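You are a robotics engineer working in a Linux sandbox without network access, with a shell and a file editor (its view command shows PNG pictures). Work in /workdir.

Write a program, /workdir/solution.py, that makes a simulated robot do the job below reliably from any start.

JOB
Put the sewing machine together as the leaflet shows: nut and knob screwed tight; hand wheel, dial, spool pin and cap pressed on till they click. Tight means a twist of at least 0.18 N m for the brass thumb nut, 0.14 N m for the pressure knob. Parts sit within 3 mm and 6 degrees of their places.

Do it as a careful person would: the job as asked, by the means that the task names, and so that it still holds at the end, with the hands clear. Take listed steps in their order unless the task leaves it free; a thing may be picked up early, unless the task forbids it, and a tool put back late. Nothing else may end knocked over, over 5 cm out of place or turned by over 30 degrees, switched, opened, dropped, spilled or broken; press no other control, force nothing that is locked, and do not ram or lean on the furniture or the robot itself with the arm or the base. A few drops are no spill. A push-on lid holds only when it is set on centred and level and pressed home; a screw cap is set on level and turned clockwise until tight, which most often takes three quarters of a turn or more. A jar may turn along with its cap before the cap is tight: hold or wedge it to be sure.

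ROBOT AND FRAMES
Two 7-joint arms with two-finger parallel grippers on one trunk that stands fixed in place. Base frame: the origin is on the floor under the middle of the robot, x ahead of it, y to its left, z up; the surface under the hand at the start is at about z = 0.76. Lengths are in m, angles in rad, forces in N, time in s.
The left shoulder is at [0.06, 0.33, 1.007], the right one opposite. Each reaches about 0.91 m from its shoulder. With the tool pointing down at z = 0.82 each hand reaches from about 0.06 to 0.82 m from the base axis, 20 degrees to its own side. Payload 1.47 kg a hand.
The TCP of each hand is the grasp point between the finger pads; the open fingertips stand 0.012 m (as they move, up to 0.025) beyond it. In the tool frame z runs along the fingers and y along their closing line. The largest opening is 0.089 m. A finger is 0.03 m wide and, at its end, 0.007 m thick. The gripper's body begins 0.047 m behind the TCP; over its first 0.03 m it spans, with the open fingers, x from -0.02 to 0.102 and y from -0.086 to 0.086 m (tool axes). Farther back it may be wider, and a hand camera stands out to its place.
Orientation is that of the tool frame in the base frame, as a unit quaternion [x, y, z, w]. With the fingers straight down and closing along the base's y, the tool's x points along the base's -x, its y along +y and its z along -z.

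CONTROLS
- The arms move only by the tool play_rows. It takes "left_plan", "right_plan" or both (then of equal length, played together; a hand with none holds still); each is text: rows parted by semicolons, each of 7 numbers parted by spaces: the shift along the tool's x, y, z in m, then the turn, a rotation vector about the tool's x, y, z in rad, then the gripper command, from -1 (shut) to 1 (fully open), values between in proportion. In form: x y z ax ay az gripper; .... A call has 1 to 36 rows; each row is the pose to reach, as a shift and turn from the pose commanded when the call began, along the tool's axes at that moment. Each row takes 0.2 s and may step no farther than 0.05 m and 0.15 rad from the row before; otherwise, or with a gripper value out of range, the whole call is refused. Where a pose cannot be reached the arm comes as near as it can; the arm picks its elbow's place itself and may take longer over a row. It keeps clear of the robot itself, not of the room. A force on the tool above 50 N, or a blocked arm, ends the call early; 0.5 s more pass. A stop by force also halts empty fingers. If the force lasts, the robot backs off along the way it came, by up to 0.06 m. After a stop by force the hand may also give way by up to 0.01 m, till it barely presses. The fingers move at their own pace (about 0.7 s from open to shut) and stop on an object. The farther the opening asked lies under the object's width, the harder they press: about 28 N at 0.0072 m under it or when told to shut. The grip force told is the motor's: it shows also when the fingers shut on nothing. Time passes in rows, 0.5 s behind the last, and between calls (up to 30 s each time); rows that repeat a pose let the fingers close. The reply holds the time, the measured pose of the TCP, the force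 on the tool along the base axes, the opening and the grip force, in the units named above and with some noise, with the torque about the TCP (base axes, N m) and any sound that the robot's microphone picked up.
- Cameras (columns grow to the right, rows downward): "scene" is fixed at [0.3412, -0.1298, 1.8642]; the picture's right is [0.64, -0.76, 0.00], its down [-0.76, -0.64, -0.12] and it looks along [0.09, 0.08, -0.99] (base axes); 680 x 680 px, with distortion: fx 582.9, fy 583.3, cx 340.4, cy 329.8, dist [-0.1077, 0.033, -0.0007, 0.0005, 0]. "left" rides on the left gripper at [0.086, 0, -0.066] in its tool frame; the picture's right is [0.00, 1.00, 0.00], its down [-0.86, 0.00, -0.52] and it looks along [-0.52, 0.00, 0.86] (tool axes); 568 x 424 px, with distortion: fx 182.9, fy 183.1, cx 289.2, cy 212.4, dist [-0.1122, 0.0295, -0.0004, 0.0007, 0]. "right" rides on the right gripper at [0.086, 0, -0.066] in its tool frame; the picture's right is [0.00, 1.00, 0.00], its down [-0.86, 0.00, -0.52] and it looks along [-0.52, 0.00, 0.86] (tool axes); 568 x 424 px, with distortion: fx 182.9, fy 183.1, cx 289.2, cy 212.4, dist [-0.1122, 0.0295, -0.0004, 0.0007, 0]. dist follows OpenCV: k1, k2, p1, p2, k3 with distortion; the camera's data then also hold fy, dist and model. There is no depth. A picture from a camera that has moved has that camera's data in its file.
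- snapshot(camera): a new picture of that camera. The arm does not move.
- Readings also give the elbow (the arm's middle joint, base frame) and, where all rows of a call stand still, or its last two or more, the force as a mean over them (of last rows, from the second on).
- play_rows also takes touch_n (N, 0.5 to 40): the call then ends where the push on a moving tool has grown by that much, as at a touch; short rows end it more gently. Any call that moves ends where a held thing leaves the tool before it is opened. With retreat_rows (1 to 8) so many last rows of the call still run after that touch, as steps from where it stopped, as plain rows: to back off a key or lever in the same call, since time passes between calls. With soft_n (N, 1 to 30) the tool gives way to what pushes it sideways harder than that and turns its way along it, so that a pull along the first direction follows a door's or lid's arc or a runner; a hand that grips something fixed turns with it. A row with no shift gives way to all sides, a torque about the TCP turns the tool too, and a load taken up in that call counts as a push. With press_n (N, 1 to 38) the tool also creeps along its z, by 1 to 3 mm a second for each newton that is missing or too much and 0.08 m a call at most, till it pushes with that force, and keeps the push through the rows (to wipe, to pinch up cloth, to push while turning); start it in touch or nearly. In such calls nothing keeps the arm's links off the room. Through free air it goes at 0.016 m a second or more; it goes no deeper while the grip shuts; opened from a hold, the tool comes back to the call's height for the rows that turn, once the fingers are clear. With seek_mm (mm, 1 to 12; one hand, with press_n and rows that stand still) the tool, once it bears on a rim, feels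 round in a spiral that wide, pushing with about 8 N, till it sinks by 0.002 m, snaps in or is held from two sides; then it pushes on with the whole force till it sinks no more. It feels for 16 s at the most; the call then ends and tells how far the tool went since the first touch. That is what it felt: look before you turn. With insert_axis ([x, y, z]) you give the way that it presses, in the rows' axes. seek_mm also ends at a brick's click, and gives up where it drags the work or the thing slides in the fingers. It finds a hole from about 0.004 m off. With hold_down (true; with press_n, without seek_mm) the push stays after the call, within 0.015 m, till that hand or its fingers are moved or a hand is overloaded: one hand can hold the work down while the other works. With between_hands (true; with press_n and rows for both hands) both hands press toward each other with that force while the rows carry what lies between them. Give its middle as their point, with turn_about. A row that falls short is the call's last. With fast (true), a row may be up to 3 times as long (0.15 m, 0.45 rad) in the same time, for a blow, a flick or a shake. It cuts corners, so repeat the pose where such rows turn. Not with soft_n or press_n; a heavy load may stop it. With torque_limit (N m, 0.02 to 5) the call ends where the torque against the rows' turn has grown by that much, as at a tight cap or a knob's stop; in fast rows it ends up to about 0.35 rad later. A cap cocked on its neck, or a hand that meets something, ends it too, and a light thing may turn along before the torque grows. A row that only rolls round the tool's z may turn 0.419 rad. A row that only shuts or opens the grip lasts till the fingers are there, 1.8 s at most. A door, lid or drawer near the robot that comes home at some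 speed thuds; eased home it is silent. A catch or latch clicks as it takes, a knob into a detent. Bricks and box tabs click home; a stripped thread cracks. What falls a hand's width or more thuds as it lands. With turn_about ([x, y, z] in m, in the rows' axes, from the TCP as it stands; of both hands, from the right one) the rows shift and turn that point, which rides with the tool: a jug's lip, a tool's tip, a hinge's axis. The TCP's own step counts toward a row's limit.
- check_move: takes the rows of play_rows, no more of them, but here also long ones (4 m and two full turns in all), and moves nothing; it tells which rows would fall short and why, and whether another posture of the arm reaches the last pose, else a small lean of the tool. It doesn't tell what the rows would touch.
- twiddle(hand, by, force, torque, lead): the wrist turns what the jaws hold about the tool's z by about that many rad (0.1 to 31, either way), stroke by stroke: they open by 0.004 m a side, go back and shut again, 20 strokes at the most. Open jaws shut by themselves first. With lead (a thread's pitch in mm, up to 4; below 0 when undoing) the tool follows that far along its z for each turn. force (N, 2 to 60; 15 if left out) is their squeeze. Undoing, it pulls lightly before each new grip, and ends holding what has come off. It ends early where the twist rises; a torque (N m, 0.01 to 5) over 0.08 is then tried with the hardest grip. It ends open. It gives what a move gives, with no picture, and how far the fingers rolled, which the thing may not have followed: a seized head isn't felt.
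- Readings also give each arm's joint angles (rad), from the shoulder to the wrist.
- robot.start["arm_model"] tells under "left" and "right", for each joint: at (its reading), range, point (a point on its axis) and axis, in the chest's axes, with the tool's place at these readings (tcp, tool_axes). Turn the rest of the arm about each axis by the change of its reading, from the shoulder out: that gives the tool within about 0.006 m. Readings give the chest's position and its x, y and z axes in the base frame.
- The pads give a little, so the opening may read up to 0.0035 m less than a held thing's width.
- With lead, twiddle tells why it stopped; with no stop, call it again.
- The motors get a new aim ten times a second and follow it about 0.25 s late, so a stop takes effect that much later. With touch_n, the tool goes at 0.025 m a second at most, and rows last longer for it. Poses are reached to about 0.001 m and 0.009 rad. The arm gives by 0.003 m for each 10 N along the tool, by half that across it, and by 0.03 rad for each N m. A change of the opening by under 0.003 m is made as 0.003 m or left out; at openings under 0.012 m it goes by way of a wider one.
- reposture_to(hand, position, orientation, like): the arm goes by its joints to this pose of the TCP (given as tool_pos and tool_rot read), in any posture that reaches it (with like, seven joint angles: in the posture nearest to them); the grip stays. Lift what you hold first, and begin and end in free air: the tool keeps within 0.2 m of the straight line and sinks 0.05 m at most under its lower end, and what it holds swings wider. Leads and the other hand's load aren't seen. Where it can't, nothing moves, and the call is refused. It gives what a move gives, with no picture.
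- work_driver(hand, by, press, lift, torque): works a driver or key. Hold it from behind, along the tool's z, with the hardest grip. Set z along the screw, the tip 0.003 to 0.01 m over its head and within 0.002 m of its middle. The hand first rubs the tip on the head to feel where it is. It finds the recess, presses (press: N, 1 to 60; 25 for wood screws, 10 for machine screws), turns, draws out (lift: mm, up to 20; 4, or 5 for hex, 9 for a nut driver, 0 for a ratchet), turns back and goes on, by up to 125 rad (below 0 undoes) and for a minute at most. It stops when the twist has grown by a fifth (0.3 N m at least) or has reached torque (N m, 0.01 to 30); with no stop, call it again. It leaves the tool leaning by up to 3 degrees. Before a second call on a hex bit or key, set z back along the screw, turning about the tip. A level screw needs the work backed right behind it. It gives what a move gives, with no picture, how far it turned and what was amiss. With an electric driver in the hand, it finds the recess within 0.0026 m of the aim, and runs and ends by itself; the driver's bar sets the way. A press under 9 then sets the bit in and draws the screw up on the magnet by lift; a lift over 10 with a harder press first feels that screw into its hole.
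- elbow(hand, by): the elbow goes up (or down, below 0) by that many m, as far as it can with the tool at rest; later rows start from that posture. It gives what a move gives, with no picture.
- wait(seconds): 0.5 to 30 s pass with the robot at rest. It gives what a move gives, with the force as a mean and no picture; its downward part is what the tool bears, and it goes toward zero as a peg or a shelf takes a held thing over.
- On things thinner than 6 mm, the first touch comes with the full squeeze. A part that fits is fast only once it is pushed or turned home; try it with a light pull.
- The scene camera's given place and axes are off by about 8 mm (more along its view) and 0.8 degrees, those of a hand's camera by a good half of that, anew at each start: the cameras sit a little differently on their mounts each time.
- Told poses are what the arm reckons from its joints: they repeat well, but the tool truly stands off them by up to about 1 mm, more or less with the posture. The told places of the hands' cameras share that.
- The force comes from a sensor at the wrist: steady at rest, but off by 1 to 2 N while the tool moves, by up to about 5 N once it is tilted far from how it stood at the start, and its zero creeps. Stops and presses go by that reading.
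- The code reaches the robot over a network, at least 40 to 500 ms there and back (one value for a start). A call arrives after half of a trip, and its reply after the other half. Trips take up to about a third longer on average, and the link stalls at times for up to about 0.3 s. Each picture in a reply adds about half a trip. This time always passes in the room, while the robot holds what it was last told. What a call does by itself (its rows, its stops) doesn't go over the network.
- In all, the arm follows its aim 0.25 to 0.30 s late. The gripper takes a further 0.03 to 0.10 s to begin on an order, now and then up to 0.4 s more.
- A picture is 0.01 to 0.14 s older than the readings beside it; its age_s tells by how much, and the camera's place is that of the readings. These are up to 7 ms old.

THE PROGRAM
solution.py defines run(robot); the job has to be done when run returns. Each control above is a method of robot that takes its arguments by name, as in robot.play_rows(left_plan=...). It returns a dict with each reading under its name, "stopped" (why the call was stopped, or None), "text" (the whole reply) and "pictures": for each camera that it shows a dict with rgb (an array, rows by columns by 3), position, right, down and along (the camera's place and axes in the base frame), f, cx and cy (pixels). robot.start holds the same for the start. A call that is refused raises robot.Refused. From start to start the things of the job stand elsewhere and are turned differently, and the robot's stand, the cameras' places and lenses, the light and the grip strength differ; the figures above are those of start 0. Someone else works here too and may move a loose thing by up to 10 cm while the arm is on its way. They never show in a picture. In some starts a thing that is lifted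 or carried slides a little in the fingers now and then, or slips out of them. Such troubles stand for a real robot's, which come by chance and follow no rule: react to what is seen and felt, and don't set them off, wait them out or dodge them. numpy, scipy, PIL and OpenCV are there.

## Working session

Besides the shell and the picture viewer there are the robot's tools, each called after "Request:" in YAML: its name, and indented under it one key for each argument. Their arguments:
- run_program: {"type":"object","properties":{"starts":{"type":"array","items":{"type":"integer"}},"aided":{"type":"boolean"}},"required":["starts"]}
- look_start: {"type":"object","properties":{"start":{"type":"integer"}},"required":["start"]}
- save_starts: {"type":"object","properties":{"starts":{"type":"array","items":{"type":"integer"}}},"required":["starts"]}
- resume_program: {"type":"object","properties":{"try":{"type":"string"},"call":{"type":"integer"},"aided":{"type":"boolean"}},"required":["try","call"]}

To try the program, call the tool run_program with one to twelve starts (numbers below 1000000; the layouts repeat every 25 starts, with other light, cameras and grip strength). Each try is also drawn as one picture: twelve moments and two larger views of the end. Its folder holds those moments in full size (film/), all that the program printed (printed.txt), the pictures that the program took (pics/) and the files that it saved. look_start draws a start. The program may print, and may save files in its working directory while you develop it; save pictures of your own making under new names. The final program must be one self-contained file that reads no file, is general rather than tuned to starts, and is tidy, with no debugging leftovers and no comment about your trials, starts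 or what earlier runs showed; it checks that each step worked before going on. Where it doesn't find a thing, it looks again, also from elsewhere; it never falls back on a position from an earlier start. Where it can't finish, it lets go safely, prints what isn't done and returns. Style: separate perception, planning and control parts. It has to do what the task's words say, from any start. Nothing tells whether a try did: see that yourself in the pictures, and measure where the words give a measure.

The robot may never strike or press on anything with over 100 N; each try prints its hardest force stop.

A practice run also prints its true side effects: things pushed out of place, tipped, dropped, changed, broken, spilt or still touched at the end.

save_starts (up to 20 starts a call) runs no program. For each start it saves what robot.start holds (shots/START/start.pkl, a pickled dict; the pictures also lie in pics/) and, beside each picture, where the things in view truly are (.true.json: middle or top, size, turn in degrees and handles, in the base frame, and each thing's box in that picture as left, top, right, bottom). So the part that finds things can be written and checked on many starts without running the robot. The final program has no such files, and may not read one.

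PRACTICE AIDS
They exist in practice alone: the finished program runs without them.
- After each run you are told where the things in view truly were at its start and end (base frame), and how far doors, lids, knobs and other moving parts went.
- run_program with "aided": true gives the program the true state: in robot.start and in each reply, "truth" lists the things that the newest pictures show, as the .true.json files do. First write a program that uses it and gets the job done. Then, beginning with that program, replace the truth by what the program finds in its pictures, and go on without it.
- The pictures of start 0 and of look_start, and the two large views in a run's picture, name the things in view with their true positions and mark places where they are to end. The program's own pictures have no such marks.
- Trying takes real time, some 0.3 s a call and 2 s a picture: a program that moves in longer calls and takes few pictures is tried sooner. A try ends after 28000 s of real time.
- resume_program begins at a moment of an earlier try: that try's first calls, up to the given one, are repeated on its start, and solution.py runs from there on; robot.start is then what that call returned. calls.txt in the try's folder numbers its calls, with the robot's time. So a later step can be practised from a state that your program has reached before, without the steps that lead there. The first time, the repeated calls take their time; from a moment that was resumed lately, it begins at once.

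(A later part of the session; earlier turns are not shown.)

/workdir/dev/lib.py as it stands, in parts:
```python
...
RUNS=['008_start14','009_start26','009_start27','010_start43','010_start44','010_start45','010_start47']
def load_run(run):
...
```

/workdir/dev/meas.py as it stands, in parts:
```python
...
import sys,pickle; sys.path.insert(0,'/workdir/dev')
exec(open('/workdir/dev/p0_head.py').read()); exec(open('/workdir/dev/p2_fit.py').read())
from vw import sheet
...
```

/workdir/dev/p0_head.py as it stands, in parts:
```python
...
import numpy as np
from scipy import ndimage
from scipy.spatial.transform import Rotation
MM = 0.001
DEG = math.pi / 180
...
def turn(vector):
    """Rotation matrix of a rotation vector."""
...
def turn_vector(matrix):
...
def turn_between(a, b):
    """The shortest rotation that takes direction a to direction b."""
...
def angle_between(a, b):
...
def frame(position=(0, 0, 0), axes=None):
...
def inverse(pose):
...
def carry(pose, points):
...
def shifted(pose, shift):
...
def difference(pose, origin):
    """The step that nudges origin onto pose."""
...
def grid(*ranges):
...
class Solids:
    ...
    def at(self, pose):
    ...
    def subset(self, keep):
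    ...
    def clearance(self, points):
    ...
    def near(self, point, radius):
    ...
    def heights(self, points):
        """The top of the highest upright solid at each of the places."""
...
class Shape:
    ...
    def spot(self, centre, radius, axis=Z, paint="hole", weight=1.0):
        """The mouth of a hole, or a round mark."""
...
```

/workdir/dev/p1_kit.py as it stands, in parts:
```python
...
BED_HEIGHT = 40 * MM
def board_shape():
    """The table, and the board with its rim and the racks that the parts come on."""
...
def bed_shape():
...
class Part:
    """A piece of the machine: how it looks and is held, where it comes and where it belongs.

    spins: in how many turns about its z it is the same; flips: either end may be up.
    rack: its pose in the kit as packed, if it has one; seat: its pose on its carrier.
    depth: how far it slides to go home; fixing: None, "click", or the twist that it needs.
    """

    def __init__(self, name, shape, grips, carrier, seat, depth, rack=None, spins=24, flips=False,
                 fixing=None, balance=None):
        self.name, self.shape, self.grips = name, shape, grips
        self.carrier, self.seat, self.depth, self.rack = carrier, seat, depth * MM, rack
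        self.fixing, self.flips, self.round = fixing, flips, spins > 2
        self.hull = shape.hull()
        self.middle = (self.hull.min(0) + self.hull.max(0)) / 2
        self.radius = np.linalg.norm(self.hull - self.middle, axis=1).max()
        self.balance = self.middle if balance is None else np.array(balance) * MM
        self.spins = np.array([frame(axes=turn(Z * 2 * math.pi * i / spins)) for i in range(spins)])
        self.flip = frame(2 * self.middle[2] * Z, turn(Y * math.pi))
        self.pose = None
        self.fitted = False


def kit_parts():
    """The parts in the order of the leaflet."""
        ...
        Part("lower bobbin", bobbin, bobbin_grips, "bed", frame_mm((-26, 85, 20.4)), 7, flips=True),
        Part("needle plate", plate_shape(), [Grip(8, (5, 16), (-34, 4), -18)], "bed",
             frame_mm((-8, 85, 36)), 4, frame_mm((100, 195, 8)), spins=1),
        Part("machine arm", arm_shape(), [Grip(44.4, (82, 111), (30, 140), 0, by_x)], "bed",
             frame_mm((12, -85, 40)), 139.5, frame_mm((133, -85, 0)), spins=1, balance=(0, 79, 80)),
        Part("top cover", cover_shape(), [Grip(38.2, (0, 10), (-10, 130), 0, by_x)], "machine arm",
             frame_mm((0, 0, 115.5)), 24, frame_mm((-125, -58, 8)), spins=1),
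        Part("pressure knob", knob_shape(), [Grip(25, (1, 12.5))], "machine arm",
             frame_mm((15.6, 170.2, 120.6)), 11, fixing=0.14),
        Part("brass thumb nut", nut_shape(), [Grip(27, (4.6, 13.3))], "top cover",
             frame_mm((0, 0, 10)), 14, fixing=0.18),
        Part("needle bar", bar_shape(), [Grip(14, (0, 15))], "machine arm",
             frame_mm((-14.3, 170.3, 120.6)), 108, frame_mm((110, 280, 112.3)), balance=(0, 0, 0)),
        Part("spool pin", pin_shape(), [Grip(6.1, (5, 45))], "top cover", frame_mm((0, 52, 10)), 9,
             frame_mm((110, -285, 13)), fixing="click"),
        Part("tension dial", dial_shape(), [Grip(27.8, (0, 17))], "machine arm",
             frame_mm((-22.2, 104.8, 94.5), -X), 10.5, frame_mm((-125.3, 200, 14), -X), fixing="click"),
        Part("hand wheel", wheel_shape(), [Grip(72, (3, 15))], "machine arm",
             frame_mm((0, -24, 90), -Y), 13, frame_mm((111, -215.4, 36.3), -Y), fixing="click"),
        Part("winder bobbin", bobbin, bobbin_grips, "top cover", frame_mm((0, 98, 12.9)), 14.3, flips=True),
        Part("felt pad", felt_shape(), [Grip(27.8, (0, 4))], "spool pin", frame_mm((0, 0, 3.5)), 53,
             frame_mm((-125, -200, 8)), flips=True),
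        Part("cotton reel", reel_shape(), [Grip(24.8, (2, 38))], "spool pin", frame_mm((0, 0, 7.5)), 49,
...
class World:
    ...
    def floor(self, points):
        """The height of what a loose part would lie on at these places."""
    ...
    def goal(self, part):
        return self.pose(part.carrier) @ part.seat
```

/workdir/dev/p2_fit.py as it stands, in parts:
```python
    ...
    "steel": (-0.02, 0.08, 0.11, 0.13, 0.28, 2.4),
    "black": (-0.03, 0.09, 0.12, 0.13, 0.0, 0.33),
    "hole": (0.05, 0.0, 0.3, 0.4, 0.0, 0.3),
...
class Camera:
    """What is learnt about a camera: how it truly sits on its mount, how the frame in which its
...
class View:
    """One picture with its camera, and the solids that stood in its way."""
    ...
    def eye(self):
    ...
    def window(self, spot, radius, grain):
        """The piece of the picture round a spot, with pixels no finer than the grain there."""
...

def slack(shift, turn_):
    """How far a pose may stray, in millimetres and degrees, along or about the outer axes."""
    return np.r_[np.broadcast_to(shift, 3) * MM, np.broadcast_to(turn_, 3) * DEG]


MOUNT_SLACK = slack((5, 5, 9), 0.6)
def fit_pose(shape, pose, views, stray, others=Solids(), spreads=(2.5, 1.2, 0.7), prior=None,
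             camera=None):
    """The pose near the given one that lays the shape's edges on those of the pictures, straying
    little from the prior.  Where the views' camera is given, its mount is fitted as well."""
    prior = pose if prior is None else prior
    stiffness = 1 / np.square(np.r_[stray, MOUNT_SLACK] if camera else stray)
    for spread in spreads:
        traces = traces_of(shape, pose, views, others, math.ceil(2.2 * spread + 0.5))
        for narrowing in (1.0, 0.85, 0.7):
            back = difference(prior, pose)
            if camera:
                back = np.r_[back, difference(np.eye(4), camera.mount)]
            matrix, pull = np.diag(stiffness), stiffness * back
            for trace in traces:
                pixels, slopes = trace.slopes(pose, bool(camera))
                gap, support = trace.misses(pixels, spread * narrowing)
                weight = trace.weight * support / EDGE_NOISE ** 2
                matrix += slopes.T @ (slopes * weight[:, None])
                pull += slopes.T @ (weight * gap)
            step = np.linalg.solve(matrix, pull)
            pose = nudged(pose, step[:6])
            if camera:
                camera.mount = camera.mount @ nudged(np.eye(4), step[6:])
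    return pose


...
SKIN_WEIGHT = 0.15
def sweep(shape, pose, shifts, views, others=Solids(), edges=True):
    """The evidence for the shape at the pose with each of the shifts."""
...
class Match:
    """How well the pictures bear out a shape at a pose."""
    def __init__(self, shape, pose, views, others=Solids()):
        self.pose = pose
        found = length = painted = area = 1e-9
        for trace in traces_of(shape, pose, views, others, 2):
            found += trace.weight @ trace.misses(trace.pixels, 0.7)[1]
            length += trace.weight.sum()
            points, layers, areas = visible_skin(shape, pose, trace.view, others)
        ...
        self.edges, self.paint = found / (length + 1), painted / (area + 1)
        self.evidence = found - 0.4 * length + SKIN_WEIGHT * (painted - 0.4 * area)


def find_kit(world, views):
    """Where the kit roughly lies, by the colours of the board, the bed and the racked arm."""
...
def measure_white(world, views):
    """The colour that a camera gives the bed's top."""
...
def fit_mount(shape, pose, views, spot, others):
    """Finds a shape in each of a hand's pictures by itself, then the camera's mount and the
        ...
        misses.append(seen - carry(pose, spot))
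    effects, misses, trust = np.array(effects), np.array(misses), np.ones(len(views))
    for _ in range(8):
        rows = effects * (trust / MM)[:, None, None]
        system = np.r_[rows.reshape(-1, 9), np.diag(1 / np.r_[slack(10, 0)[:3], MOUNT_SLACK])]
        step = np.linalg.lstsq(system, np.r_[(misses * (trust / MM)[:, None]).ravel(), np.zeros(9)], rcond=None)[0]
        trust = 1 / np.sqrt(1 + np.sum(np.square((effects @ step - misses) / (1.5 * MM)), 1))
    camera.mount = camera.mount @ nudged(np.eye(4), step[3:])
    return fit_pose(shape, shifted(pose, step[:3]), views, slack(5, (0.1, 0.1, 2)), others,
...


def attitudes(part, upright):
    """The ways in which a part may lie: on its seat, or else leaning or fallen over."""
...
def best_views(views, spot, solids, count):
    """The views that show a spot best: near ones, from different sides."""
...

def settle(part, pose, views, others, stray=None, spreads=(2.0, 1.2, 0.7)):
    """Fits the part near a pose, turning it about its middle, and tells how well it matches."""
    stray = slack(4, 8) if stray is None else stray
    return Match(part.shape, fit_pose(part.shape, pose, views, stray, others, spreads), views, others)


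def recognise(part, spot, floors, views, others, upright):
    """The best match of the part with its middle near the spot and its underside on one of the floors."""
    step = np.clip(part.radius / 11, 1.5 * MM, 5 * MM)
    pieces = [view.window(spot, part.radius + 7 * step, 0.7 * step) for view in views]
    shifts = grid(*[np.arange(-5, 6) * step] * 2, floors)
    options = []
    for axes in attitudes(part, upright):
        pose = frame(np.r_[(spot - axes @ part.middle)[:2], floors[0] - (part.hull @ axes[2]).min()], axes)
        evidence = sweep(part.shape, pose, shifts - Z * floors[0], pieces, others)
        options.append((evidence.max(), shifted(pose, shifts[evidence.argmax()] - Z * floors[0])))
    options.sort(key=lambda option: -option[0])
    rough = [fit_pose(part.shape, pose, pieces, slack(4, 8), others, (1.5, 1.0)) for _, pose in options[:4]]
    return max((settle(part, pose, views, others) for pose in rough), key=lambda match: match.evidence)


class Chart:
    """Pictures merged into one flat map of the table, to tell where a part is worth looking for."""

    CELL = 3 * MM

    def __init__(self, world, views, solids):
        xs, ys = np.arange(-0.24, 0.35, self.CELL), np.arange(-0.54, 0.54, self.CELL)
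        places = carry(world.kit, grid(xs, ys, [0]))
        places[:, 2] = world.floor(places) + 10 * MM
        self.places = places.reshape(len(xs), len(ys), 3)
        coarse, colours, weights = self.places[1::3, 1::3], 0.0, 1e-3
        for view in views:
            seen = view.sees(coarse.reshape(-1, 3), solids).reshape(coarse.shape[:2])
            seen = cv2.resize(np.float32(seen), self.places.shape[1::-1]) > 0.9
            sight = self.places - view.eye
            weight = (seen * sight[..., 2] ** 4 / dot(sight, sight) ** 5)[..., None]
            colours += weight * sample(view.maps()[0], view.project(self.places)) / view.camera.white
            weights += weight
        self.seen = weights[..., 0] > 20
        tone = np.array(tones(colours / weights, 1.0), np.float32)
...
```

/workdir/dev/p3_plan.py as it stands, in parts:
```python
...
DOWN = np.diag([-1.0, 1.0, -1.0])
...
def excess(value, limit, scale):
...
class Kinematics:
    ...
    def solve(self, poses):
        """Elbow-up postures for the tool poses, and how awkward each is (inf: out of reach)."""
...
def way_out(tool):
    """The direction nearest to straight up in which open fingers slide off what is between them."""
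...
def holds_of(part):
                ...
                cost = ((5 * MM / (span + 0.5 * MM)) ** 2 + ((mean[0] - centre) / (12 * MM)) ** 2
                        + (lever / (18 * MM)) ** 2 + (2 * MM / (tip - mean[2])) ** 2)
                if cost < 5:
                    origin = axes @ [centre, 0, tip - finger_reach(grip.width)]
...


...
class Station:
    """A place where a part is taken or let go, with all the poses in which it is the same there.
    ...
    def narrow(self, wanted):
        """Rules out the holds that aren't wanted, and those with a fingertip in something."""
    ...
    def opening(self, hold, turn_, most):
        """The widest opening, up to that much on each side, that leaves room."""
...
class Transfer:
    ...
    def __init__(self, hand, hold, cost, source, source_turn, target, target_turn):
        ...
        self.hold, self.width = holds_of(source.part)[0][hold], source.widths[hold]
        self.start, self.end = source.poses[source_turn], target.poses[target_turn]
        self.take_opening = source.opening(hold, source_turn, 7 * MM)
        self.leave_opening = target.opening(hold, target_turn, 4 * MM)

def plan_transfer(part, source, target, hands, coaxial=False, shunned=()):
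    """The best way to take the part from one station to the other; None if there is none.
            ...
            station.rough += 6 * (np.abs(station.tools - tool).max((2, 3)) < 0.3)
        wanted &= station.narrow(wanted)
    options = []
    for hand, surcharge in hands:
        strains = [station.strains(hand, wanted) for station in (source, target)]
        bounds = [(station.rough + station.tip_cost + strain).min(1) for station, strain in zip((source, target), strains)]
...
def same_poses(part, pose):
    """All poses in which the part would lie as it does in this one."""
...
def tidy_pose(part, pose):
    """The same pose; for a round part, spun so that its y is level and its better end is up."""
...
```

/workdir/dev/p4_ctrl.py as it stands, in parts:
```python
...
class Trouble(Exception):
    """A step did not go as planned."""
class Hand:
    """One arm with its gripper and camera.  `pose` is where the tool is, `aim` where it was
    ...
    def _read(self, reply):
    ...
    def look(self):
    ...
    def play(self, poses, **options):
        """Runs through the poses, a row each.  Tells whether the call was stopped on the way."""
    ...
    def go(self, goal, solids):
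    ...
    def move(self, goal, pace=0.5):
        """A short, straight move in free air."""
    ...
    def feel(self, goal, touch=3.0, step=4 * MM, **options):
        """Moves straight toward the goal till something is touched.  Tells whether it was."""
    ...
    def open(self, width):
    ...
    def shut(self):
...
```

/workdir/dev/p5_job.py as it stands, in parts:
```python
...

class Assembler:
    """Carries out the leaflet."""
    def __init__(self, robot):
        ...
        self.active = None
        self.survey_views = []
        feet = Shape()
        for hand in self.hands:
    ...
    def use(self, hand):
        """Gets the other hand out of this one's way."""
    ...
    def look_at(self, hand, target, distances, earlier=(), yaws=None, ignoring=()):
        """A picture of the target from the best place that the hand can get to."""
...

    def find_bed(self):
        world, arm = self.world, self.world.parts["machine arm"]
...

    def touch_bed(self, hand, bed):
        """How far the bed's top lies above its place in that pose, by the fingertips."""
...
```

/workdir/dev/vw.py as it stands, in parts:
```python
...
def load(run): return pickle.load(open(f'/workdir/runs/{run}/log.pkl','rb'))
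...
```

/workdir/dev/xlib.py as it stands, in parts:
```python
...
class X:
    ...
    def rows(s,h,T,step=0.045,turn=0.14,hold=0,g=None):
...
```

```bash
cd /workdir/dev; python - <<'EOF'
s=open('p2_fit.py').read()
s=s.replace('''def slack(shift, turn_):
    """How far a pose may stray, in millimetres and degrees, along or about the outer axes."""
    return np.r_[np.broadcast_to(shift, 3) * MM, np.broadcast_to(turn_, 3) * DEG]
''','''def slack(shift, turn_, axes=np.eye(3)):
    """The stiffness of a pose that may stray by so many millimetres along the axes, and so many
    degrees about them."""
    scaled = np.kron(np.eye(2), axes) / np.r_[np.broadcast_to(shift, 3) * MM, np.broadcast_to(turn_, 3) * DEG]
    return scaled @ scaled.T
''')
s=s.replace("stiffness = 1 / np.square(np.r_[stray, MOUNT_SLACK] if camera else stray)","stiffness = linalg.block_diag(stray, MOUNT_SLACK) if camera else stray")
s=s.replace("matrix, pull = np.diag(stiffness), stiffness * back","matrix, pull = stiffness.copy(), stiffness @ back")
s=s.replace('''        rows = effects * (trust / MM)[:, None, None]
        system = np.r_[rows.reshape(-1, 9), np.diag(1 / np.r_[slack(10, 0)[:3], MOUNT_SLACK])]
        step = np.linalg.lstsq(system, np.r_[(misses * (trust / MM)[:, None]).ravel(), np.zeros(9)], rcond=None)[0]
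        trust = 1 / np.sqrt(1 + np.sum(np.square((effects @ step - misses) / (1.5 * MM)), 1))
''','''        matrix = linalg.block_diag(np.eye(3) / 0.01 ** 2, MOUNT_SLACK) + np.einsum("n,nki,nkj->ij", trust, effects, effects)
        step = np.linalg.solve(matrix, np.einsum("n,nki,nk->i", trust, effects, misses))
        trust = 1 / (MM ** 2 + np.sum(np.square(effects @ step - misses), 1) / 2)
''').replace("np.array(misses), np.ones(len(views))","np.array(misses), np.full(len(views), MM ** -2)")
s=s.replace('''        self.evidence = found - 0.4 * length + SKIN_WEIGHT * (painted - 0.4 * area)
''','''        self.evidence = found - 0.4 * length + SKIN_WEIGHT * (painted - 0.4 * area)
        self.grade = 0.65 * (found + 10) / (length + 40) + 0.35 * self.paint
''')
s=s.replace('"black": (-0.03, 0.09, 0.12, 0.13, 0.0, 0.33)','"black": (-0.03, 0.09, 0.12, 0.13, 0.0, 0.38)')
a=s.index('def settle('); b=s.index('class Chart')
s=s[:a]+'''def settle(part, pose, views, others, stray=None, spreads=(2.0, 1.2, 0.7)):
    """Fits the part near a pose and tells how well it matches."""
    stray = slack(4, 8) if stray is None else stray
    return Match(part.shape, fit_pose(part.shape, pose, views, stray, others, spreads), views, others)


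def levelled(part, match, views, others):
    """A part that seems to stand nearly level is taken as level, if that fits about as well."""
    pose = match.pose @ part.flip if part.flips and match.pose[2, 2] < 0 else match.pose
    if angle_between(pose[:3, 2], Z) > 9 * DEG:
        return match
    axes = turn_between(pose[:3, 2], Z) @ pose[:3, :3]
    level = settle(part, frame(carry(pose, part.middle) - axes @ part.middle, axes), views, others,
                   slack(3, (0.02, 0.02, 5)), (1.2, 0.7))
    return level if level.evidence > match.evidence - 0.05 * match.length else match


def recognise(part, spot, floors, views, others, upright):
    """The best match of the part with its middle near the spot and its underside between the floors."""
    step = np.clip(part.radius / 11, 1.5 * MM, 5 * MM)
    pieces = [view.window(spot, part.radius + 8 * step, 0.7 * step) for view in views]
    shifts = grid(*[np.arange(-6, 7) * step] * 2, np.arange(0, np.ptp(floors) + 2 * MM, max(step, 3 * MM)))
    options = []
    for axes in attitudes(part, upright):
        pose = frame(np.r_[(spot - axes @ part.middle)[:2], min(floors) - (part.hull @ axes[2]).min()], axes)
        evidence = sweep(part.shape, pose, shifts, pieces, others)
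        options.append((evidence.max(), shifted(pose, shifts[evidence.argmax()])))
    options.sort(key=lambda option: -option[0])
    rough = [fit_pose(part.shape, pose, pieces, slack(4, 8), others, (1.5, 1.0)) for _, pose in options[:4]]
    best = max((settle(part, pose, views, others) for pose in rough), key=lambda match: match.evidence)
    return levelled(part, best, views, others)


SURE, PLAUSIBLE = 0.68, 0.56


def identify(world, part, spot, views, thorough=True):
    """The best match of a part that lies loose near the spot, in any attitude if thorough."""
    others = world.solids(part.name).near(spot, 0.3)
    views = best_views(views, spot, others, 4)
    floors = world.floor(spot + grid(*[np.linspace(-1, 1, 7) * 0.8 * part.radius] * 2, [0]))
    floors = floors[np.abs(floors - np.median(floors)) < 0.02] if part.radius < 0.04 else floors[floors < spot[2]]
    matches = [Match(part.shape, frame(spot), [])]
    for upright in (True, False)[:1 + thorough] if views and len(floors) else ():
        matches.append(recognise(part, spot, floors, views, others, upright))
        if matches[-1].grade > SURE:
            break
    return max(matches, key=lambda match: match.grade)


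'''+s[b:]
open('p2_fit.py','w').write(s)
s=open('p0_head.py').read()
s=s.replace("from scipy import ndimage","from scipy import linalg, ndimage")
open('p0_head.py','w').write(s)
s=open('p3_plan.py').read()
s+='''

def lift_of(world, part):
    """The straight stroke that frees a part: out of its rack or seat if it is in one, else up."""
    for home in (None if part.rack is None else world.kit @ part.rack, world.goal(part)):
        if home is not None and home[2, 2] > 0.9 and part.pose[2, 2] > 0.95:
            offset = carry(inverse(home), part.pose[:3, 3])
            if np.linalg.norm(offset[:2]) < 6 * MM and -0.01 < offset[2] < part.depth:
                sunk = part.depth if home[2, 3] > world.kit[2, 3] + 0.012 else 0.01
                return home[:3, 2] * (sunk - offset[2] + 0.02)
    return Z * 0.035


def source_station(world, part):
    return Station(part, same_poses(part, tidy_pose(part, part.pose)), world.solids(part.name), 2.5 * MM,
                   lift_of(world, part))


def seat_station(world, part):
    seat = world.goal(part)
    return Station(part, same_poses(part, seat), world.solids(part.name), 1.5 * MM,
                   seat[:3, 2] * (part.depth + 0.012))


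def free_spot(world, part, hands):
    """A clear place on the board that the hands reach easily."""
    spots = carry(world.kit, grid(np.arange(-0.13, 0.1, 0.01), np.arange(-0.3, 0.301, 0.01), [0]))
    solids = world.solids(part.name)
    solids = solids.subset(solids.heights(carry(world.kit, np.zeros((1, 3)))) * 0 + solids.poses[:, 2, 3] > world.kit[2, 3] - 0.01)
    gap = np.min([solids.clearance(spots + Z * height) - 0.5 * height for height in (0.004, 0.04, 0.1)], 0) - part.radius
    reach = np.max([np.linalg.norm((spots - hand.kinematics.shoulder)[:, :2], axis=1) for hand in hands], 0)
    return spots[np.argmin(excess(-gap, -0.04, 0.01) + excess(np.abs(reach - 0.42), 0.05, 0.08))]


def rest_station(world, part, spot, on_side=False):
    """The poses in which a part can be put down on the spot so that it comes to stand upright
    (or to lie on its side); it may be let go leaning, if it then falls the right way."""
    size = np.ptp(part.hull, axis=0)
    tipping = math.atan2(size[:2].min(), size[2])
    leans = [lean * DEG for lean in (12, 24, 36) if lean * DEG < tipping - 18 * DEG]
    about = [Y, -Y] if part.round else [Y, -Y, X, -X]
    tilts = [axis * math.pi / 2 for axis in about] if on_side else [0 * Y] + [axis * lean for axis in about for lean in leans]
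    poses, penalties = [], []
    for tilt in tilts:
        for yaw in np.arange(12) * 30 * DEG:
            axes = turn(Z * yaw) @ turn(tilt)
            poses.append(frame(np.r_[(spot - axes @ part.middle)[:2], spot[2] - (part.hull @ axes[2]).min()], axes))
            penalties.append(0.0 if on_side else np.square(np.linalg.norm(tilt) / (20 * DEG)))
    poses, penalties = np.array(poses), np.array(penalties)
    if part.flips:
        poses, penalties = np.r_[poses, poses @ part.flip], np.r_[penalties, penalties]
    return Station(part, poses, world.solids(part.name), 2.5 * MM, Z * 0.03, penalties)
'''
s=s.replace("solids.subset(solids.heights(carry(world.kit, np.zeros((1, 3)))) * 0 + solids.poses[:, 2, 3] > world.kit[2, 3] - 0.01)","solids.subset(solids.poses[:, 2, 3] > world.kit[2, 3] - 0.01)")
open('p3_plan.py','w').write(s)
s=open('p1_kit.py').read()
s=s.replace('''        return self.pose(part.carrier) @ part.seat''','''        carrier = self.pose(part.carrier)
        return None if carrier is None else carrier @ part.seat''')
open('p1_kit.py','w').write(s)
EOF
cat > /tmp/t8.py <<'EOF'
exec(open('/workdir/dev/lib.py').read())
exec(open('/workdir/dev/fake.py').read())
P=pickle.load(open('poses.pkl','rb'))
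for run in sys.argv[1:]:
    run=[r for r in RUNS if r.endswith(run)][0]
    w,vs,d=load_run(run); class_=type('R',(),dict(start=d['start'])); a=Assembler(class_); w.robot=a.feet
    for r,t,n,p in P:
        if r==run:
            if n=='lower bobbin' and w.parts[n].pose is not None: n='winder bobbin'
            if n in('bobbin case','feed dog') and p[2,2]<-.5: p=p@w.parts[n].flip
            w.parts[n].pose=p
    for part in w.parts.values():
        if part.pose is None: part.pose=frame(free_spot(w,part,a.hands[:1]))
        t0=time.time(); hands=[(h,0) for h in a.hands]; co=isinstance(part.fixing,float)
        def show(tag,T):
            if T is None: print(run[9:],f'{part.name:16s}',tag,'NONE %.1fs'%(time.time()-t0),np.round(part.pose[:3,3],3),'tilt',round(angle_between(part.pose[:3,2],Z)/DEG)); return
            A,B=T.start@T.hold,T.end@T.hold
            print(run[9:],f'{part.name:16s}',tag,T.hand.side[0],'cost %4.1f'%T.cost,'tilt',round(angle_between(part.pose[:3,2],Z)/DEG),'hold',np.round(T.hold[:3,3]*1e3,1),'lean %2.0f %2.0f'%(angle_between(A[:3,2],-Z)/DEG,angle_between(B[:3,2],-Z)/DEG),'yaw %4.0f %4.0f'%tuple(math.atan2(x[1,0],x[0,0])/DEG for x in(A,B)),'open +%.0f +%.0f'%((T.take_opening-T.width)*500,(T.leave_opening-T.width)*500),'res %.0f'%(angle_between(T.end[:3,2],Z)/DEG),'%.1fs'%(time.time()-t0),flush=True)
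        T=plan_transfer(part,source_station(w,part),seat_station(w,part),hands,co); show('direct',T)
        if T is None or T.cost>12:
            t0=time.time(); h=min(a.hands,key=lambda h:np.linalg.norm(h.kinematics.shoulder-part.pose[:3,3])); sp=free_spot(w,part,[h]); 
            T=plan_transfer(part,source_station(w,part),rest_station(w,part,sp),hands); show('rest  ',T); print('   spot',np.round(carry(inverse(w.kit),sp),2))
        part.pose=w.goal(part)
EOF
export OMP_NUM_THREADS=1; python /tmp/t8.py 14 > /tmp/o0.txt 2>&1 & python /tmp/t8.py 27 > /tmp/o1.txt 2>&1; wait; cat /tmp/o0.txt /tmp/o1.txt
```

```text
14 bobbin case      direct l cost  7.2 tilt 3 hold [-0.   0.  30.5] lean  3  0 yaw  -60   -0 open +7 +2 res 0 2.0s
14 feed dog         direct l cost 10.2 tilt 91 hold [-18.1   0.   30.8] lean 61 30 yaw  -89  180 open +7 +2 res 0 2.5s
14 lower bobbin     direct r cost  6.9 tilt 37 hold [  7.7   0.  -21.7] lean 30  7 yaw   18  -90 open +7 +3 res 180 4.3s
14 needle plate     direct l cost 11.3 tilt 8 hold [  0.1 -18.   36.5] lean 36 38 yaw  -64  180 open +7 +4 res 0 4.1s
14 machine arm      direct l cost  0.3 tilt 0 hold [  0.   82.2 104. ] lean  8  8 yaw   90   90 open +7 +4 res 0 1.4s
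14 top cover        direct l cost  0.5 tilt 5 hold [ 0.  60.  26.6] lean  5  0 yaw  -78  -90 open +7 +4 res 0 1.1s
14 pressure knob    direct l cost  0.6 tilt 1 hold [-0.   0.  28.5] lean  1  0 yaw  -15  -90 open +7 +4 res 0 0.7s
14 brass thumb nut  direct l cost  4.5 tilt 2 hold [-0.   0.  35.6] lean  2  0 yaw   15  -90 open +7 +4 res 0 8.0s
14 needle bar       direct l cost  0.7 tilt 0 hold [ 3.8  0.  28.7] lean  7  7 yaw    0   -0 open +7 +4 res 0 2.3s
14 spool pin        direct r cost  0.2 tilt 0 hold [ 2.1  0.  39.5] lean  7  7 yaw   15   45 open +7 +4 res 0 3.0s
14 tension dial     direct l cost  1.0 tilt 90 hold [-18.8   0.   19. ] lean  7  7 yaw   -0   -0 open +7 +4 res 90 0.9s
14 hand wheel       direct r cost  0.4 tilt 90 hold [ 9.   0.  10.6] lean  0  0 yaw  -90  -90 open +7 +4 res 90 1.4s
14 winder bobbin    direct l cost  1.2 tilt 1 hold [ 8.   0.  28.1] lean  1  0 yaw   -0  -90 open +7 +4 res 0 1.1s
14 felt pad         direct l cost  1.7 tilt 0 hold [-0.   0.  23.9] lean  0  0 yaw  -90  -90 open +7 +4 res 0 1.3s
14 cotton reel      direct l cost  5.4 tilt 89 hold [19.6  0.  36. ] lean 29 60 yaw   94  -30 open +7 +4 res 0 1.0s
14 spool cap        direct l cost  3.2 tilt 29 hold [ 2.5  0.  31.3] lean  6 23 yaw    0  120 open +7 +4 res 0 1.0s
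27 bobbin case      direct r cost 10.3 tilt 28 hold [12.   0.  30.5] lean 28  0 yaw -177 -180 open +3 +2 res 0 2.5s
27 feed dog         direct l cost  2.6 tilt 2 hold [10.2 -0.  32. ] lean 25 22 yaw -155 -180 open +7 +1 res 0 2.3s
27 lower bobbin     direct l cost  8.7 tilt 1 hold [-11.7   0.   33.1] lean  8  7 yaw  150   90 open +7 +4 res 0 4.0s
27 needle plate     direct l cost  1.9 tilt 0 hold [ -3.4 -18.   34. ] lean  7  7 yaw    0    0 open +7 +4 res 0 1.3s
27 machine arm      direct r cost  2.8 tilt 0 hold [  0.   72.1 101.9] lean  8  8 yaw  -90  -90 open +7 +4 res 0 1.2s
27 top cover        direct r cost  1.2 tilt 17 hold [ 0.  60.  28.1] lean 17  0 yaw   95   90 open +7 +4 res 0 0.9s
27 pressure knob    direct r cost  2.0 tilt 1 hold [-0.   0.  28.5] lean  1  0 yaw  -15 -105 open +7 +4 res 0 0.5s
27 brass thumb nut  direct NONE 0.4s [ 0.43 -0.29  0.77] tilt 51
27 brass thumb nut  rest   r cost  2.9 tilt 51 hold [-5.9  0.  29.9] lean  6 33 yaw    0   -0 open +7 +4 res 12 1.3s
   spot [-0.08 -0.27  0.  ]
27 needle bar       direct l cost  1.5 tilt 0 hold [-3.8  0.  28.7] lean  7  7 yaw -150 -180 open +7 +4 res 0 2.0s
27 spool pin        direct r cost  0.1 tilt 0 hold [ 0.   0.  39.8] lean  0  0 yaw  120   90 open +7 +4 res 0 2.3s
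27 tension dial     direct r cost  1.0 tilt 90 hold [-18.8   0.   19. ] lean  7  7 yaw    0    0 open +7 +4 res 90 0.9s
27 hand wheel       direct r cost  0.4 tilt 90 hold [ 9.   0.  10.6] lean  0  0 yaw  -90  -90 open +7 +4 res 90 1.6s
27 winder bobbin    direct r cost  0.8 tilt 1 hold [-0.   0.  29.6] lean  1  0 yaw   90  150 open +7 +4 res 0 1.4s
27 felt pad         direct r cost  1.7 tilt 0 hold [ -0.    0.  -19.9] lean  0  0 yaw   90   90 open +7 +4 res 180 1.2s
27 cotton reel      direct r cost  0.2 tilt 1 hold [ 2.5  0.  38.7] lean  8  7 yaw   15   15 open +7 +4 res 0 3.3s
27 spool cap        direct r cost  1.5 tilt 4 hold [-0.   0.  27.6] lean  4  0 yaw   92  150 open +7 +4 res 0 1.1s
```

```bash
cd /workdir/dev; python - <<'EOF'
s=open('p3_plan.py').read()
s=s.replace("+ (lever / (18 * MM)) ** 2 + (2 * MM / (tip - mean[2])) ** 2)","+ (lever / (18 * MM)) ** 2 + (2 * MM / (tip - mean[2])) ** 2\n                        + 0.4 * (abs(math.sin(2 * pitch)) > 0.01))")
s=s.replace('''        wanted &= station.narrow(wanted)
''','''        wanted &= station.narrow(wanted)
    if coaxial:
        wanted &= (target.tip_cost < 1).all(1)
''')
s=s.replace('''    return Station(part, same_poses(part, seat), world.solids(part.name), 1.5 * MM,
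''','''    return Station(part, same_poses(part, seat), world.solids(part.name), 5 * MM if part.twist else 1.5 * MM,
''')
s=s.replace('''        self.start, self.end = source.poses[source_turn], target.poses[target_turn]
''','''        self.start, self.end = source.poses[source_turn], target.poses[target_turn]
        self.lift = source.stroke
''')
s=s.replace("self.leave_opening = target.opening(hold, target_turn, 4 * MM)","self.leave_opening = target.opening(hold, target_turn, 5 * MM)")
open('p3_plan.py','w').write(s)
s=open('p1_kit.py').read()
s=s.replace('''depth: how far it slides to go home; fixing: None, "click", or the twist that it needs.''','''depth: how far it slides to go home; clicks: it is pressed on; twist: what makes it tight.''')
s=s.replace("fixing=None, balance=None):","clicks=False, twist=0.0, balance=None):")
s=s.replace("self.fixing, self.flips, self.round = fixing, flips, spins > 2","self.clicks, self.twist, self.flips, self.round = clicks, twist, flips, spins > 2")
s=s.replace('fixing="click"','clicks=True').replace("fixing=0.","twist=0.")
open('p1_kit.py','w').write(s)
s=open('p2_fit.py').read()
s=s.replace('''SURE, PLAUSIBLE = 0.68, 0.56
''','''def follow_part(part, pose, views, others, reach=4.5 * MM):
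    """The best match of a part that lies about as it did, up to the reach away."""
    pieces = [view.window(carry(pose, part.middle), part.radius + 2 * reach, reach / 4) for view in views]
    shifts = grid(*[np.linspace(-reach, reach, 7)] * 3)
    start = shifted(pose, shifts[sweep(part.shape, pose, shifts, pieces, others).argmax()])
    return max((settle(part, guess, views, others) for guess in (pose, start)), key=lambda match: match.evidence)


SURE, PLAUSIBLE = 0.68, 0.56
''')
open('p2_fit.py','w').write(s)

s=open('p5_job.py').read()
s=s[:s.index('    def find_bed')]+'''    def nearest_hand(self, point):
        return min(self.hands, key=lambda hand: np.linalg.norm(hand.kinematics.shoulder - point)
                   - 0.05 * (hand is self.active))

    # --- getting to know the place ---

    def find_bed(self):
        world, arm = self.world, self.world.parts["machine arm"]
        scene = View(self.robot.start["pictures"]["scene"], Camera())
        world.kit, _ = find_kit(world, [scene] + [hand.first_view for hand in self.hands])
        arm.pose = world.kit @ arm.rack

    def calibrate(self, hand, leading):
        """Learns how the hand's camera sits from pictures of the bed taken all round, and the
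        bed's height from a light touch."""
        world, camera = self.world, hand.camera
        well = np.array([-0.008, 0.06, BED_HEIGHT])
        views = [self.look_at(hand, carry(world.kit, well), (0.24, 0.3))]
        if leading:
            shifts = grid(*[np.arange(-36, 37, 3) * MM] * 2, [0])
            turned = [world.kit @ frame(axes=turn(Z * angle * DEG)) for angle in np.arange(-7.5, 8, 1.5)]
            scores = np.array([sweep(world.bed, pose, shifts, views) for pose in turned])
            best = np.unravel_index(scores.argmax(), scores.shape)
            world.kit = fit_pose(world.bed, shifted(turned[best[0]], shifts[best[1]]), views, slack((3, 3, 0.1), (0.02, 0.02, 2)))
            self.assume_racked()
        outward = carry(world.kit, well) - hand.kinematics.shoulder
        side = np.sign(np.cross(outward, hand.pose[:3, 0])[2])
        for yaw in math.atan2(-outward[1], -outward[0]) + side * np.array([130, 65, 0, -65, -130]) * DEG:
            view = self.look_at(hand, carry(world.kit, well), (0.15, 0.18, 0.22), views[1:], yaw + np.array([0, -15, 15]) * DEG)
            views += [view] if view else []
        others = world.solids("bed")
        bed = fit_mount(world.bed, world.kit, views, well, others)
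        debug("cal0", hand.side, bed[:3, 3] / MM, mmdeg(difference(camera.mount, np.eye(4))))
        bed = shifted(bed, Z * self.touch_bed(hand, bed))
        bed = fit_pose(world.bed, bed, views, slack((5, 5, 0.02), (0.02, 0.02, 2)), others, (2, 1.2, 0.8, 0.7), camera=camera)
        if leading:
            world.kit = bed
            self.assume_racked()
        else:
            camera.base = frame(world.kit[:3, 3] - bed[:3, 3])
            hand.aim = camera.base @ hand.aim
        camera.white = measure_white(world, views)
        match = Match(world.bed, world.kit, views, others)
        debug("cal1", hand.side, mmdeg(difference(bed, np.eye(4))), mmdeg(difference(camera.mount, np.eye(4))), match.edges, match.paint, camera.white)
        return views

    def assume_racked(self):
        for part in self.world.parts.values():
            if part.rack is not None:
                part.pose = self.world.kit @ part.rack

'''+s[s.index('    def touch_bed'):]+'''
    def survey(self, hand):
        """Pictures of all the table on this hand's side."""
        side = np.sign(hand.kinematics.shoulder[1])
        spots = [carry(self.world.kit, np.array([x, y * side, 0.02])) for x, y in SURVEY_SPOTS]
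        views = [self.look_at(hand, spot, (0.22, 0.26, 0.3), ignoring=self.world.parts) for spot in spots]
        return [view for view in views if view]

    def chart(self, views):
        small = [part.name for part in self.world.parts.values() if not part.fitted and part.radius < 0.1]
        return Chart(self.world, views, self.world.solids(*small))

    def take_stock(self, views):
        """Finds every part in the pictures, the easily told ones first."""
        world, chart = self.world, self.chart(views)
        for part in world.parts.values():
            if part.rack is not None:
                others = world.solids(part.name)
                match = follow_part(part, part.pose, best_views(views, carry(part.pose, part.middle), others, 4), others)
                debug("rack", part.name, match.grade, match.length, mmdeg(difference(match.pose, part.pose)))
                part.pose = match.pose if match.grade > PLAUSIBLE else None
        for thorough in (False, True):
            for part in (world.parts[name] for name in SEARCH_ORDER):
                if part.pose is None:
                    matches = candidates(world, part, chart, views, thorough)
                    part.pose = matches[0].pose if matches else None
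                    debug("stock", part.name, thorough, np.array([m.grade for m in matches]), part.pose is not None and truth(part, part.pose))

    # --- finding a part ---

    def close_ups(self, part, pose, views, count):
        """Adds near pictures of the part, from other sides."""
        middle = carry(pose, part.middle)
        distances = max(0.125, 1.9 * part.radius) * np.array([1, 1.2, 1.45, 1.75])
        hand = self.nearest_hand(middle)
        for _ in range(count):
            view = self.look_at(hand, middle + Z * 0.008, distances, views, ignoring=[part.name])
            views = views + [view] if view else views
        return views

    def examine(self, part):
        """Looks closely at where the part is thought to be.  Tells whether it is there."""
        world, pose = self.world, part.pose
        others = world.solids(part.name).near(pose[:3, 3], 0.4)
        views = self.close_ups(part, pose, [], 2)
        match = levelled(part, follow_part(part, pose, views, others), views, others)
        if match.grade < SURE + 0.04 or 0.2 < abs(match.pose[2, 2]) < 0.9999 and part.radius < 0.04:
            views = self.close_ups(part, pose, views, 1)
            match = levelled(part, follow_part(part, pose, views, others), views, others)
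        if match.grade < SURE + 0.04:
            match = max(match, identify(world, part, carry(pose, part.middle), views), key=lambda m: m.evidence)
        debug("examine", part.name, len(views), match.grade, match.edges, match.paint, match.length, truth(part, match.pose))
        part.pose, part.views = (match.pose, views) if match.grade > PLAUSIBLE else (None, [])
        return part.pose is not None

    def locate(self, part):
        """Makes sure where the part is; searches the table if it is not where it was last seen."""
        last = part.pose
        if last is not None and self.examine(part):
            return
        first = self.active if last is None else self.nearest_hand(last[:3, 3])
        views = []
        for hand in sorted(self.hands, key=lambda hand: hand is not first):
            views += self.survey(hand)
            for match in candidates(self.world, part, self.chart(views), views, True, 0.45)[:3]:
                part.pose = match.pose
                if self.examine(part):
                    return
        raise Trouble("it was not found")

    # --- carrying a part ---

    def take(self, part, transfer):
        world, hand = self.world, transfer.hand
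        self.use(hand)
        others = world.solids(part.name).near(part.pose[:3, 3], 0.4)
        hand.open(transfer.take_opening)
        tool = transfer.start @ transfer.hold
        hand.go(shifted(tool, way_out(tool) * 0.035), world.solids())
        view = hand.look()
        match = settle(part, transfer.start, [view], others, slack((2, 2, 0.1), (0.1, 0.1, 0.1 if part.round else 1)))
        debug("hover", match.grade, match.length, mmdeg(difference(match.pose, transfer.start)), truth(part, match.pose))
        if match.grade < 0.45 and match.length > 40:
            raise Trouble("it has moved")
        tool = match.pose @ transfer.hold
        hand.move(shifted(tool, way_out(tool) * 0.025))
        if hand.feel(tool, 4.0, 3 * MM) and np.linalg.norm(hand.pose[:3, 3] - tool[:3, 3]) > 2 * MM:
            raise Trouble("the fingers met something on the way")
        hand.play([tool] * 2)
        debug("at grasp", mmdeg(difference(hand.pose, tool)), hand.force)
        hand.shut()
        debug("shut", hand.width / MM, transfer.width / MM, hand.force, mmdeg(difference(hand.pose, tool)))
        if not -5 * MM < hand.width - transfer.width < 2.5 * MM:
            raise Trouble("the fingers did not close on it")
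        pose = match.pose
        off = carry(inverse(hand.pose), pose @ transfer.hold[:, 3] @ np.eye(4, 3))[1]
        pose = shifted(pose, -off * hand.pose[:3, 1])
        match = settle(part, pose, [hand.look()], others, slack((0.7, 0.7, 0.1), 1.0))
        debug("gripped", match.grade, match.length, mmdeg(difference(match.pose, pose)), truth(part, match.pose))
        hand.load, hand.grip, hand.held_width, part.pose = part, inverse(hand.pose) @ match.pose, hand.width, None
        self.last_seen = match.pose
        hand.move(shifted(hand.aim, transfer.lift), 0.4)
        self.check_load(hand)

    def check_load(self, hand):
        """Looks at how the part now sits in the fingers."""
        part, view = hand.load, hand.look()
        pose = hand.pose @ hand.grip
        if hand.width < hand.held_width - 3 * MM:
            hand.load, part.pose = None, self.last_seen
            raise Trouble("it slipped out of the fingers")
        others = self.world.solids().near(pose[:3, 3], 0.3)
        stray = slack((0.3, 0.3, 3), 1e3) + slack((1e3, 0.3, 1e3), (0.7, 4, 0.7), hand.pose[:3, :3])
        match = settle(part, pose, [view], others, stray)
        debug("load", hand.width / MM, match.grade, match.length, mmdeg(difference(inverse(hand.pose) @ match.pose, hand.grip)), truth(part, match.pose))
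        hand.grip = inverse(hand.pose) @ match.pose
        return view

    def let_go(self, hand, opening, out=None):
        """Opens the fingers and draws them off what they held."""
        if hand.load:
            hand.load.pose, hand.load = hand.pose @ hand.grip, None
        hand.open(opening)
        hand.move(shifted(hand.aim, (way_out(hand.aim) if out is None else out) * 0.03), 0.4)

    def put_down(self, part, transfer):
        """Sets the part down on the board, to take it again in a better way."""
        hand = transfer.hand
        hand.go(shifted(transfer.end, Z * 0.025) @ inverse(hand.grip), self.world.solids())
        self.check_load(hand)
        tool = transfer.end @ inverse(hand.grip)
        hand.move(shifted(tool, Z * 0.008))
        hand.feel(shifted(tool, -Z * 0.006), 2.5, 1.5 * MM)
        self.let_go(hand, transfer.leave_opening)

    def seat(self, part, transfer):
        """Carries the part to its place, and feels it home."""
        world, hand = self.world, transfer.hand
        home, axis = transfer.end, world.goal(part)[:3, 2]
        hand.go(shifted(home, axis * (part.depth + 0.012)) @ inverse(hand.grip), world.solids())
        view = self.check_load(hand)
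        carrier, shape = world.pose(part.carrier), world.bed if part.carrier == "bed" else world.parts[part.carrier].shape
        others = world.solids(part.carrier) + part.shape.solids.at(hand.pose @ hand.grip)
        seen = fit_pose(shape, carrier, [view], slack((1, 1, 0.1), (0.02, 0.02, 0.1)), others, (2.0, 1.2, 0.7))
        m = Match(shape, seen, [view], others)
        debug("carrier", m.grade, m.length, mmdeg(difference(seen @ inverse(carrier) @ home, home)))
        home = seen @ inverse(carrier) @ home @ inverse(hand.grip)
        hand.move(shifted(home, axis * (part.depth + 0.004)), 0.3)
        debug("above", mmdeg(difference(hand.pose, shifted(home, axis * (part.depth + 0.004)))), hand.force)

        def left():
            return (hand.pose[:3, 3] - home[:3, 3]) @ axis

        for attempt in range(4):
            before = left()
            touched = hand.feel(shifted(hand.aim, -axis * (left() + 4 * MM)), 4.0, 2 * MM)
            debug("felt", touched, left() / MM, mmdeg(difference(hand.pose, home)), hand.force)
            if left() < 1.5 * MM or part.clicks or part.twist:
                break
            if before - left() < MM:
                hand.press(axis, 8, seek_mm=4)
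                debug("seek", left() / MM, mmdeg(difference(hand.pose, home)), hand.force)
        if part.clicks:
            for force in (10, 18, 26, 34):
                hand.press(axis, force)
                debug("press", force, left() / MM, mmdeg(difference(hand.pose, home)), hand.force, hand.heard())
                if "click" in hand.heard():
                    break
            hand.play([hand.pose] * 2)
        if part.twist:
            for _ in range(3):
                reply = hand.twiddle(12, part.twist * 1.3)
                debug("twiddle", left() / MM, mmdeg(difference(hand.pose, home)), reply["stopped"])
                if reply["stopped"]:
                    break
        self.let_go(hand, transfer.leave_opening)

    def plan(self, part):
        """The next transfer of the part, and whether it ends in its seat."""
        world = self.world
        hands = [(hand, 1.0 * (hand is not self.active) + 0.5 * (hand is not self.nearest_hand(part.pose[:3, 3]))) for hand in self.hands]
        direct = plan_transfer(part, source_station(world, part), seat_station(world, part), hands, part.twist > 0)
        tilt = angle_between(tidy_pose(part, part.pose)[:3, 2], world.goal(part)[:3, 2])
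        if direct and tilt < 60 * DEG and (direct.cost < 10 or tilt < 5 * DEG):
            return direct, True
        spot = free_spot(world, part, [self.nearest_hand(part.pose[:3, 3])] if tilt > 5 * DEG else self.hands)
        rest = plan_transfer(part, source_station(world, part), rest_station(world, part, spot), hands)
        if not (rest or direct):
            raise Trouble("there is no way to hold it")
        return (rest, False) if rest else (direct, True)

    def misplacement(self, part):
        """How far the part is from its seat, as a share of what is allowed."""
        poses = same_poses(part, part.pose)
        goal = self.world.goal(part)
        gaps = np.array([difference(pose, goal) for pose in poses])
        tilts = [angle_between(pose[:3, 2], goal[:3, 2]) for pose in poses] if part.round else np.linalg.norm(gaps[:, 3:], axis=1)
        shift = np.linalg.norm(carry(part.pose, part.middle) - carry(goal, part.middle))
        debug("misplacement", part.name, (carry(part.pose, part.middle) - carry(goal, part.middle)) / MM, min(tilts) / DEG)
        return max(shift / (3 * MM), min(tilts) / (6 * DEG))

    def install(self, part):
        for attempt in range(3):
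            try:
                self.locate(part)
                if self.misplacement(part) < 0.85:
                    part.fitted = True
                    return
                transfer, final = self.plan(part)
                debug("plan", transfer.hand.side, final, transfer.cost, transfer.hold[:3, 3] / MM, turn_vector(transfer.hold[:3, :3] @ DOWN) / DEG)
                self.take(part, transfer)
                (self.seat if final else self.put_down)(part, transfer)
            except Trouble as trouble:
                debug("TROUBLE", part.name, trouble)
                raise

    def prepare(self):
        self.find_bed()
        views = []
        for hand in self.hands[::-1]:
            views += self.calibrate(hand, not views) + self.survey(hand)
        self.take_stock(views)
'''
s=s.replace('''class Assembler:''','''SURVEY_SPOTS = ((-0.15, 0.08), (-0.15, 0.33), (0.13, 0.36), (0.15, 0.14))
SEARCH_ORDER = ("machine arm", "top cover", "needle plate", "hand wheel", "tension dial", "felt pad", "cotton reel",
                "brass thumb nut", "bobbin case", "spool cap", "pressure knob", "feed dog", "lower bobbin",
                "winder bobbin", "needle bar", "spool pin")


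class Assembler:''').replace("        self.survey_views = []\n","")
open('p5_job.py','w').write(s)
s=open('p2_fit.py').read()
s+='''

def candidates(world, part, chart, views, thorough, least=PLAUSIBLE):
    """Matches of the part at its likeliest spots, best first.  Unless thorough, only a sure and
    upright one will do."""
    matches = []
    for spot in chart.spots(part, world.solids(part.name), 10 if thorough else 6)[0]:
        matches.append(identify(world, part, spot, views, thorough))
        if matches[-1].grade > SURE:
            break
    return sorted((match for match in matches if match.grade > (least if thorough else SURE)), key=lambda match: -match.grade)
'''
open('p2_fit.py','w').write(s)
s=open('p4_ctrl.py').read()
s+='''
    def press(self, axis, force, **options):
        """Pushes against the axis with that force."""
        return self.play([self.aim] * 12, press_n=force, insert_axis=(-axis @ self.aim[:3, :3]).round(4).tolist(), **options)

    def twiddle(self, by, torque):
        reply = self._read(self.robot.twiddle(hand=self.side, by=by, force=15, torque=torque, lead=1.5))
        self.aim = self.pose
        return reply

    def heard(self):
        return str(self.reply.get("sound", "")) + (" click" if "click" in self.reply["text"] else "")
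'''
open('p4_ctrl.py','w').write(s)
EOF
cat > q_dev.py <<'EOF'


# ---- dev harness ----
import pickle, time, sys, types, os, json, traceback
class _G: robot=None; n=0; truth=[]; t=0; views=[]; tag=''
def debug(*a):
    print(f'[{_G.n} t{_G.t:.0f} c{time.process_time():.0f}]',*[np.round(x, 2) if isinstance(x, (float, np.ndarray)) else x for x in a], flush=True)
def mmdeg(d): return np.round(np.r_[d[:3]*1e3,d[3:]/DEG],1)
_NAME={'cotton reel':'pink cotton reel','lower bobbin':'pink bobbin','winder bobbin':'pink bobbin'}
def truth(part,pose):
    c=carry(pose,part.middle); T=[t for t in _G.truth or [] if t['name']==_NAME.get(part.name,part.name)]
    mine=f'at {np.round(c*1e3,1)} tilt {angle_between(pose[:3,2],Z)/DEG:.1f}'
    if not T: return mine
    t=min(T,key=lambda t:np.linalg.norm(t['centre']-c)); return mine+f' ERR {np.round((c-t["centre"])*1e3,1)} true tilt {t["tilt"]}'
class Proxy:
    def __getattr__(s,name):
        if name.startswith('__'): raise AttributeError(name)
        f=getattr(_G.robot,name)
        if name in('start','Refused'): return f
        def call(**k):
            r=f(**k); _G.n+=1; _G.t=r.get('t',_G.t)
            if name=='snapshot':
                tr=r.get('truth'); _G.truth=tr if isinstance(tr,list) else []
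            with open('trace.txt','a') as o:
                o.write(f'#{_G.n} {name} '+str({a:(b if not a.endswith('plan') else f"{b.count(';')+1} rows .. "+b.split(';')[-1]) for a,b in k.items()})+'\n'+('' if name=='snapshot' else r['text'])+'\n')
            return r
        return call
_view=Hand._view
def _v(self,reply,trust):
    v=_view(self,reply,trust); v.n=_G.n; v.truth=_G.truth; v.side=self.side; v.load=self.load and self.load.name; v.grip=self.grip; _G.views.append(v); return v
Hand._view=_v
class _U(pickle.Unpickler):
    def find_class(s,m,n): return globals()[n] if n in globals() and m in(__name__,'solution','__main__','builtins') and n not in('object','list','dict','set') else super().find_class(m,n)
def run(robot):
    np.set_printoptions(precision=2,suppress=True,linewidth=200)
    if __name__ not in sys.modules or not hasattr(sys.modules[__name__],'Assembler'): sys.modules[__name__]=types.SimpleNamespace(**globals())
    _G.robot=robot; cfg=json.load(open('/workdir/dev/cfg.json'))
    def save(tag): pickle.dump((a,_G.n),open(f'state_{_G.n}.pkl','wb')); debug('== checkpoint',tag)
    try:
        if 'arm_model' not in robot.start or robot.start.get('t',0)>1:
            a,_G.n=_U(open('/workdir/runs/'+cfg['state'],'rb')).load()
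            for new in kit_parts():
                old=a.world.parts[new.name]; new.pose,new.fitted=old.pose,old.fitted; a.world.parts[new.name]=new
            a.world.board,a.world.bed=board_shape(),bed_shape()
        else:
            a=Assembler(Proxy()); a.prepare(); save('prepared')
        for part in a.world.parts.values():
            if not part.fitted:
                debug('=====',part.name); a.install(part); part.views=[]; save(part.name)
            if part.name==cfg.get('until'): break
    except Exception: traceback.print_exc(file=sys.stdout)
    finally:
        pickle.dump((a,_G.views),open('views.pkl','wb')); print('\n'.join('.'*200 for i in range(12)))
EOF
echo '{"until":"machine arm"}' > cfg.json; ./build.sh q_dev.py
cat > /tmp/t9.py <<'EOF'
exec(open('/workdir/dev/lib.py').read())
def debug(*a): print(round(time.process_time()),*[np.round(x, 2) if isinstance(x, (float, np.ndarray)) else x for x in a], flush=True)
NAME={'cotton reel':'pink cotton reel','lower bobbin':'pink bobbin','winder bobbin':'pink bobbin'}
def truth(part,pose):
    c=carry(pose,part.middle); T=[t for v in V for t in v.truth if t['name']==NAME.get(part.name,part.name)]; t=min(T,key=lambda t:np.linalg.norm(t['centre']-c)); return f'err {np.round((c-t["centre"])*1e3)} tilt {t["tilt"]} {angle_between(pose[:3,2],Z)/DEG:.0f}'
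for run in sys.argv[1:]:
    run=[r for r in RUNS if r.endswith(run)][0]; print(run)
    w,vs,d=load_run(run); a=Assembler(type('R',(),dict(start=d['start']))); w.robot=a.feet; a.world=w; V=[v for v in vs if v.tag in('cal','survey')]
    a.take_stock(V)
EOF
export OMP_NUM_THREADS=1; python /tmp/t9.py 14 44 > /tmp/o0.txt 2>&1 & python /tmp/t9.py 26 45 > /tmp/o1.txt 2>&1; wait; cat /tmp/o0.txt /tmp/o1.txt
```

```text
2107 ../solution.py
Still running in the background as job /tmp/bash_jobs.1000/034cbdc88af9 (pid 2757).
```

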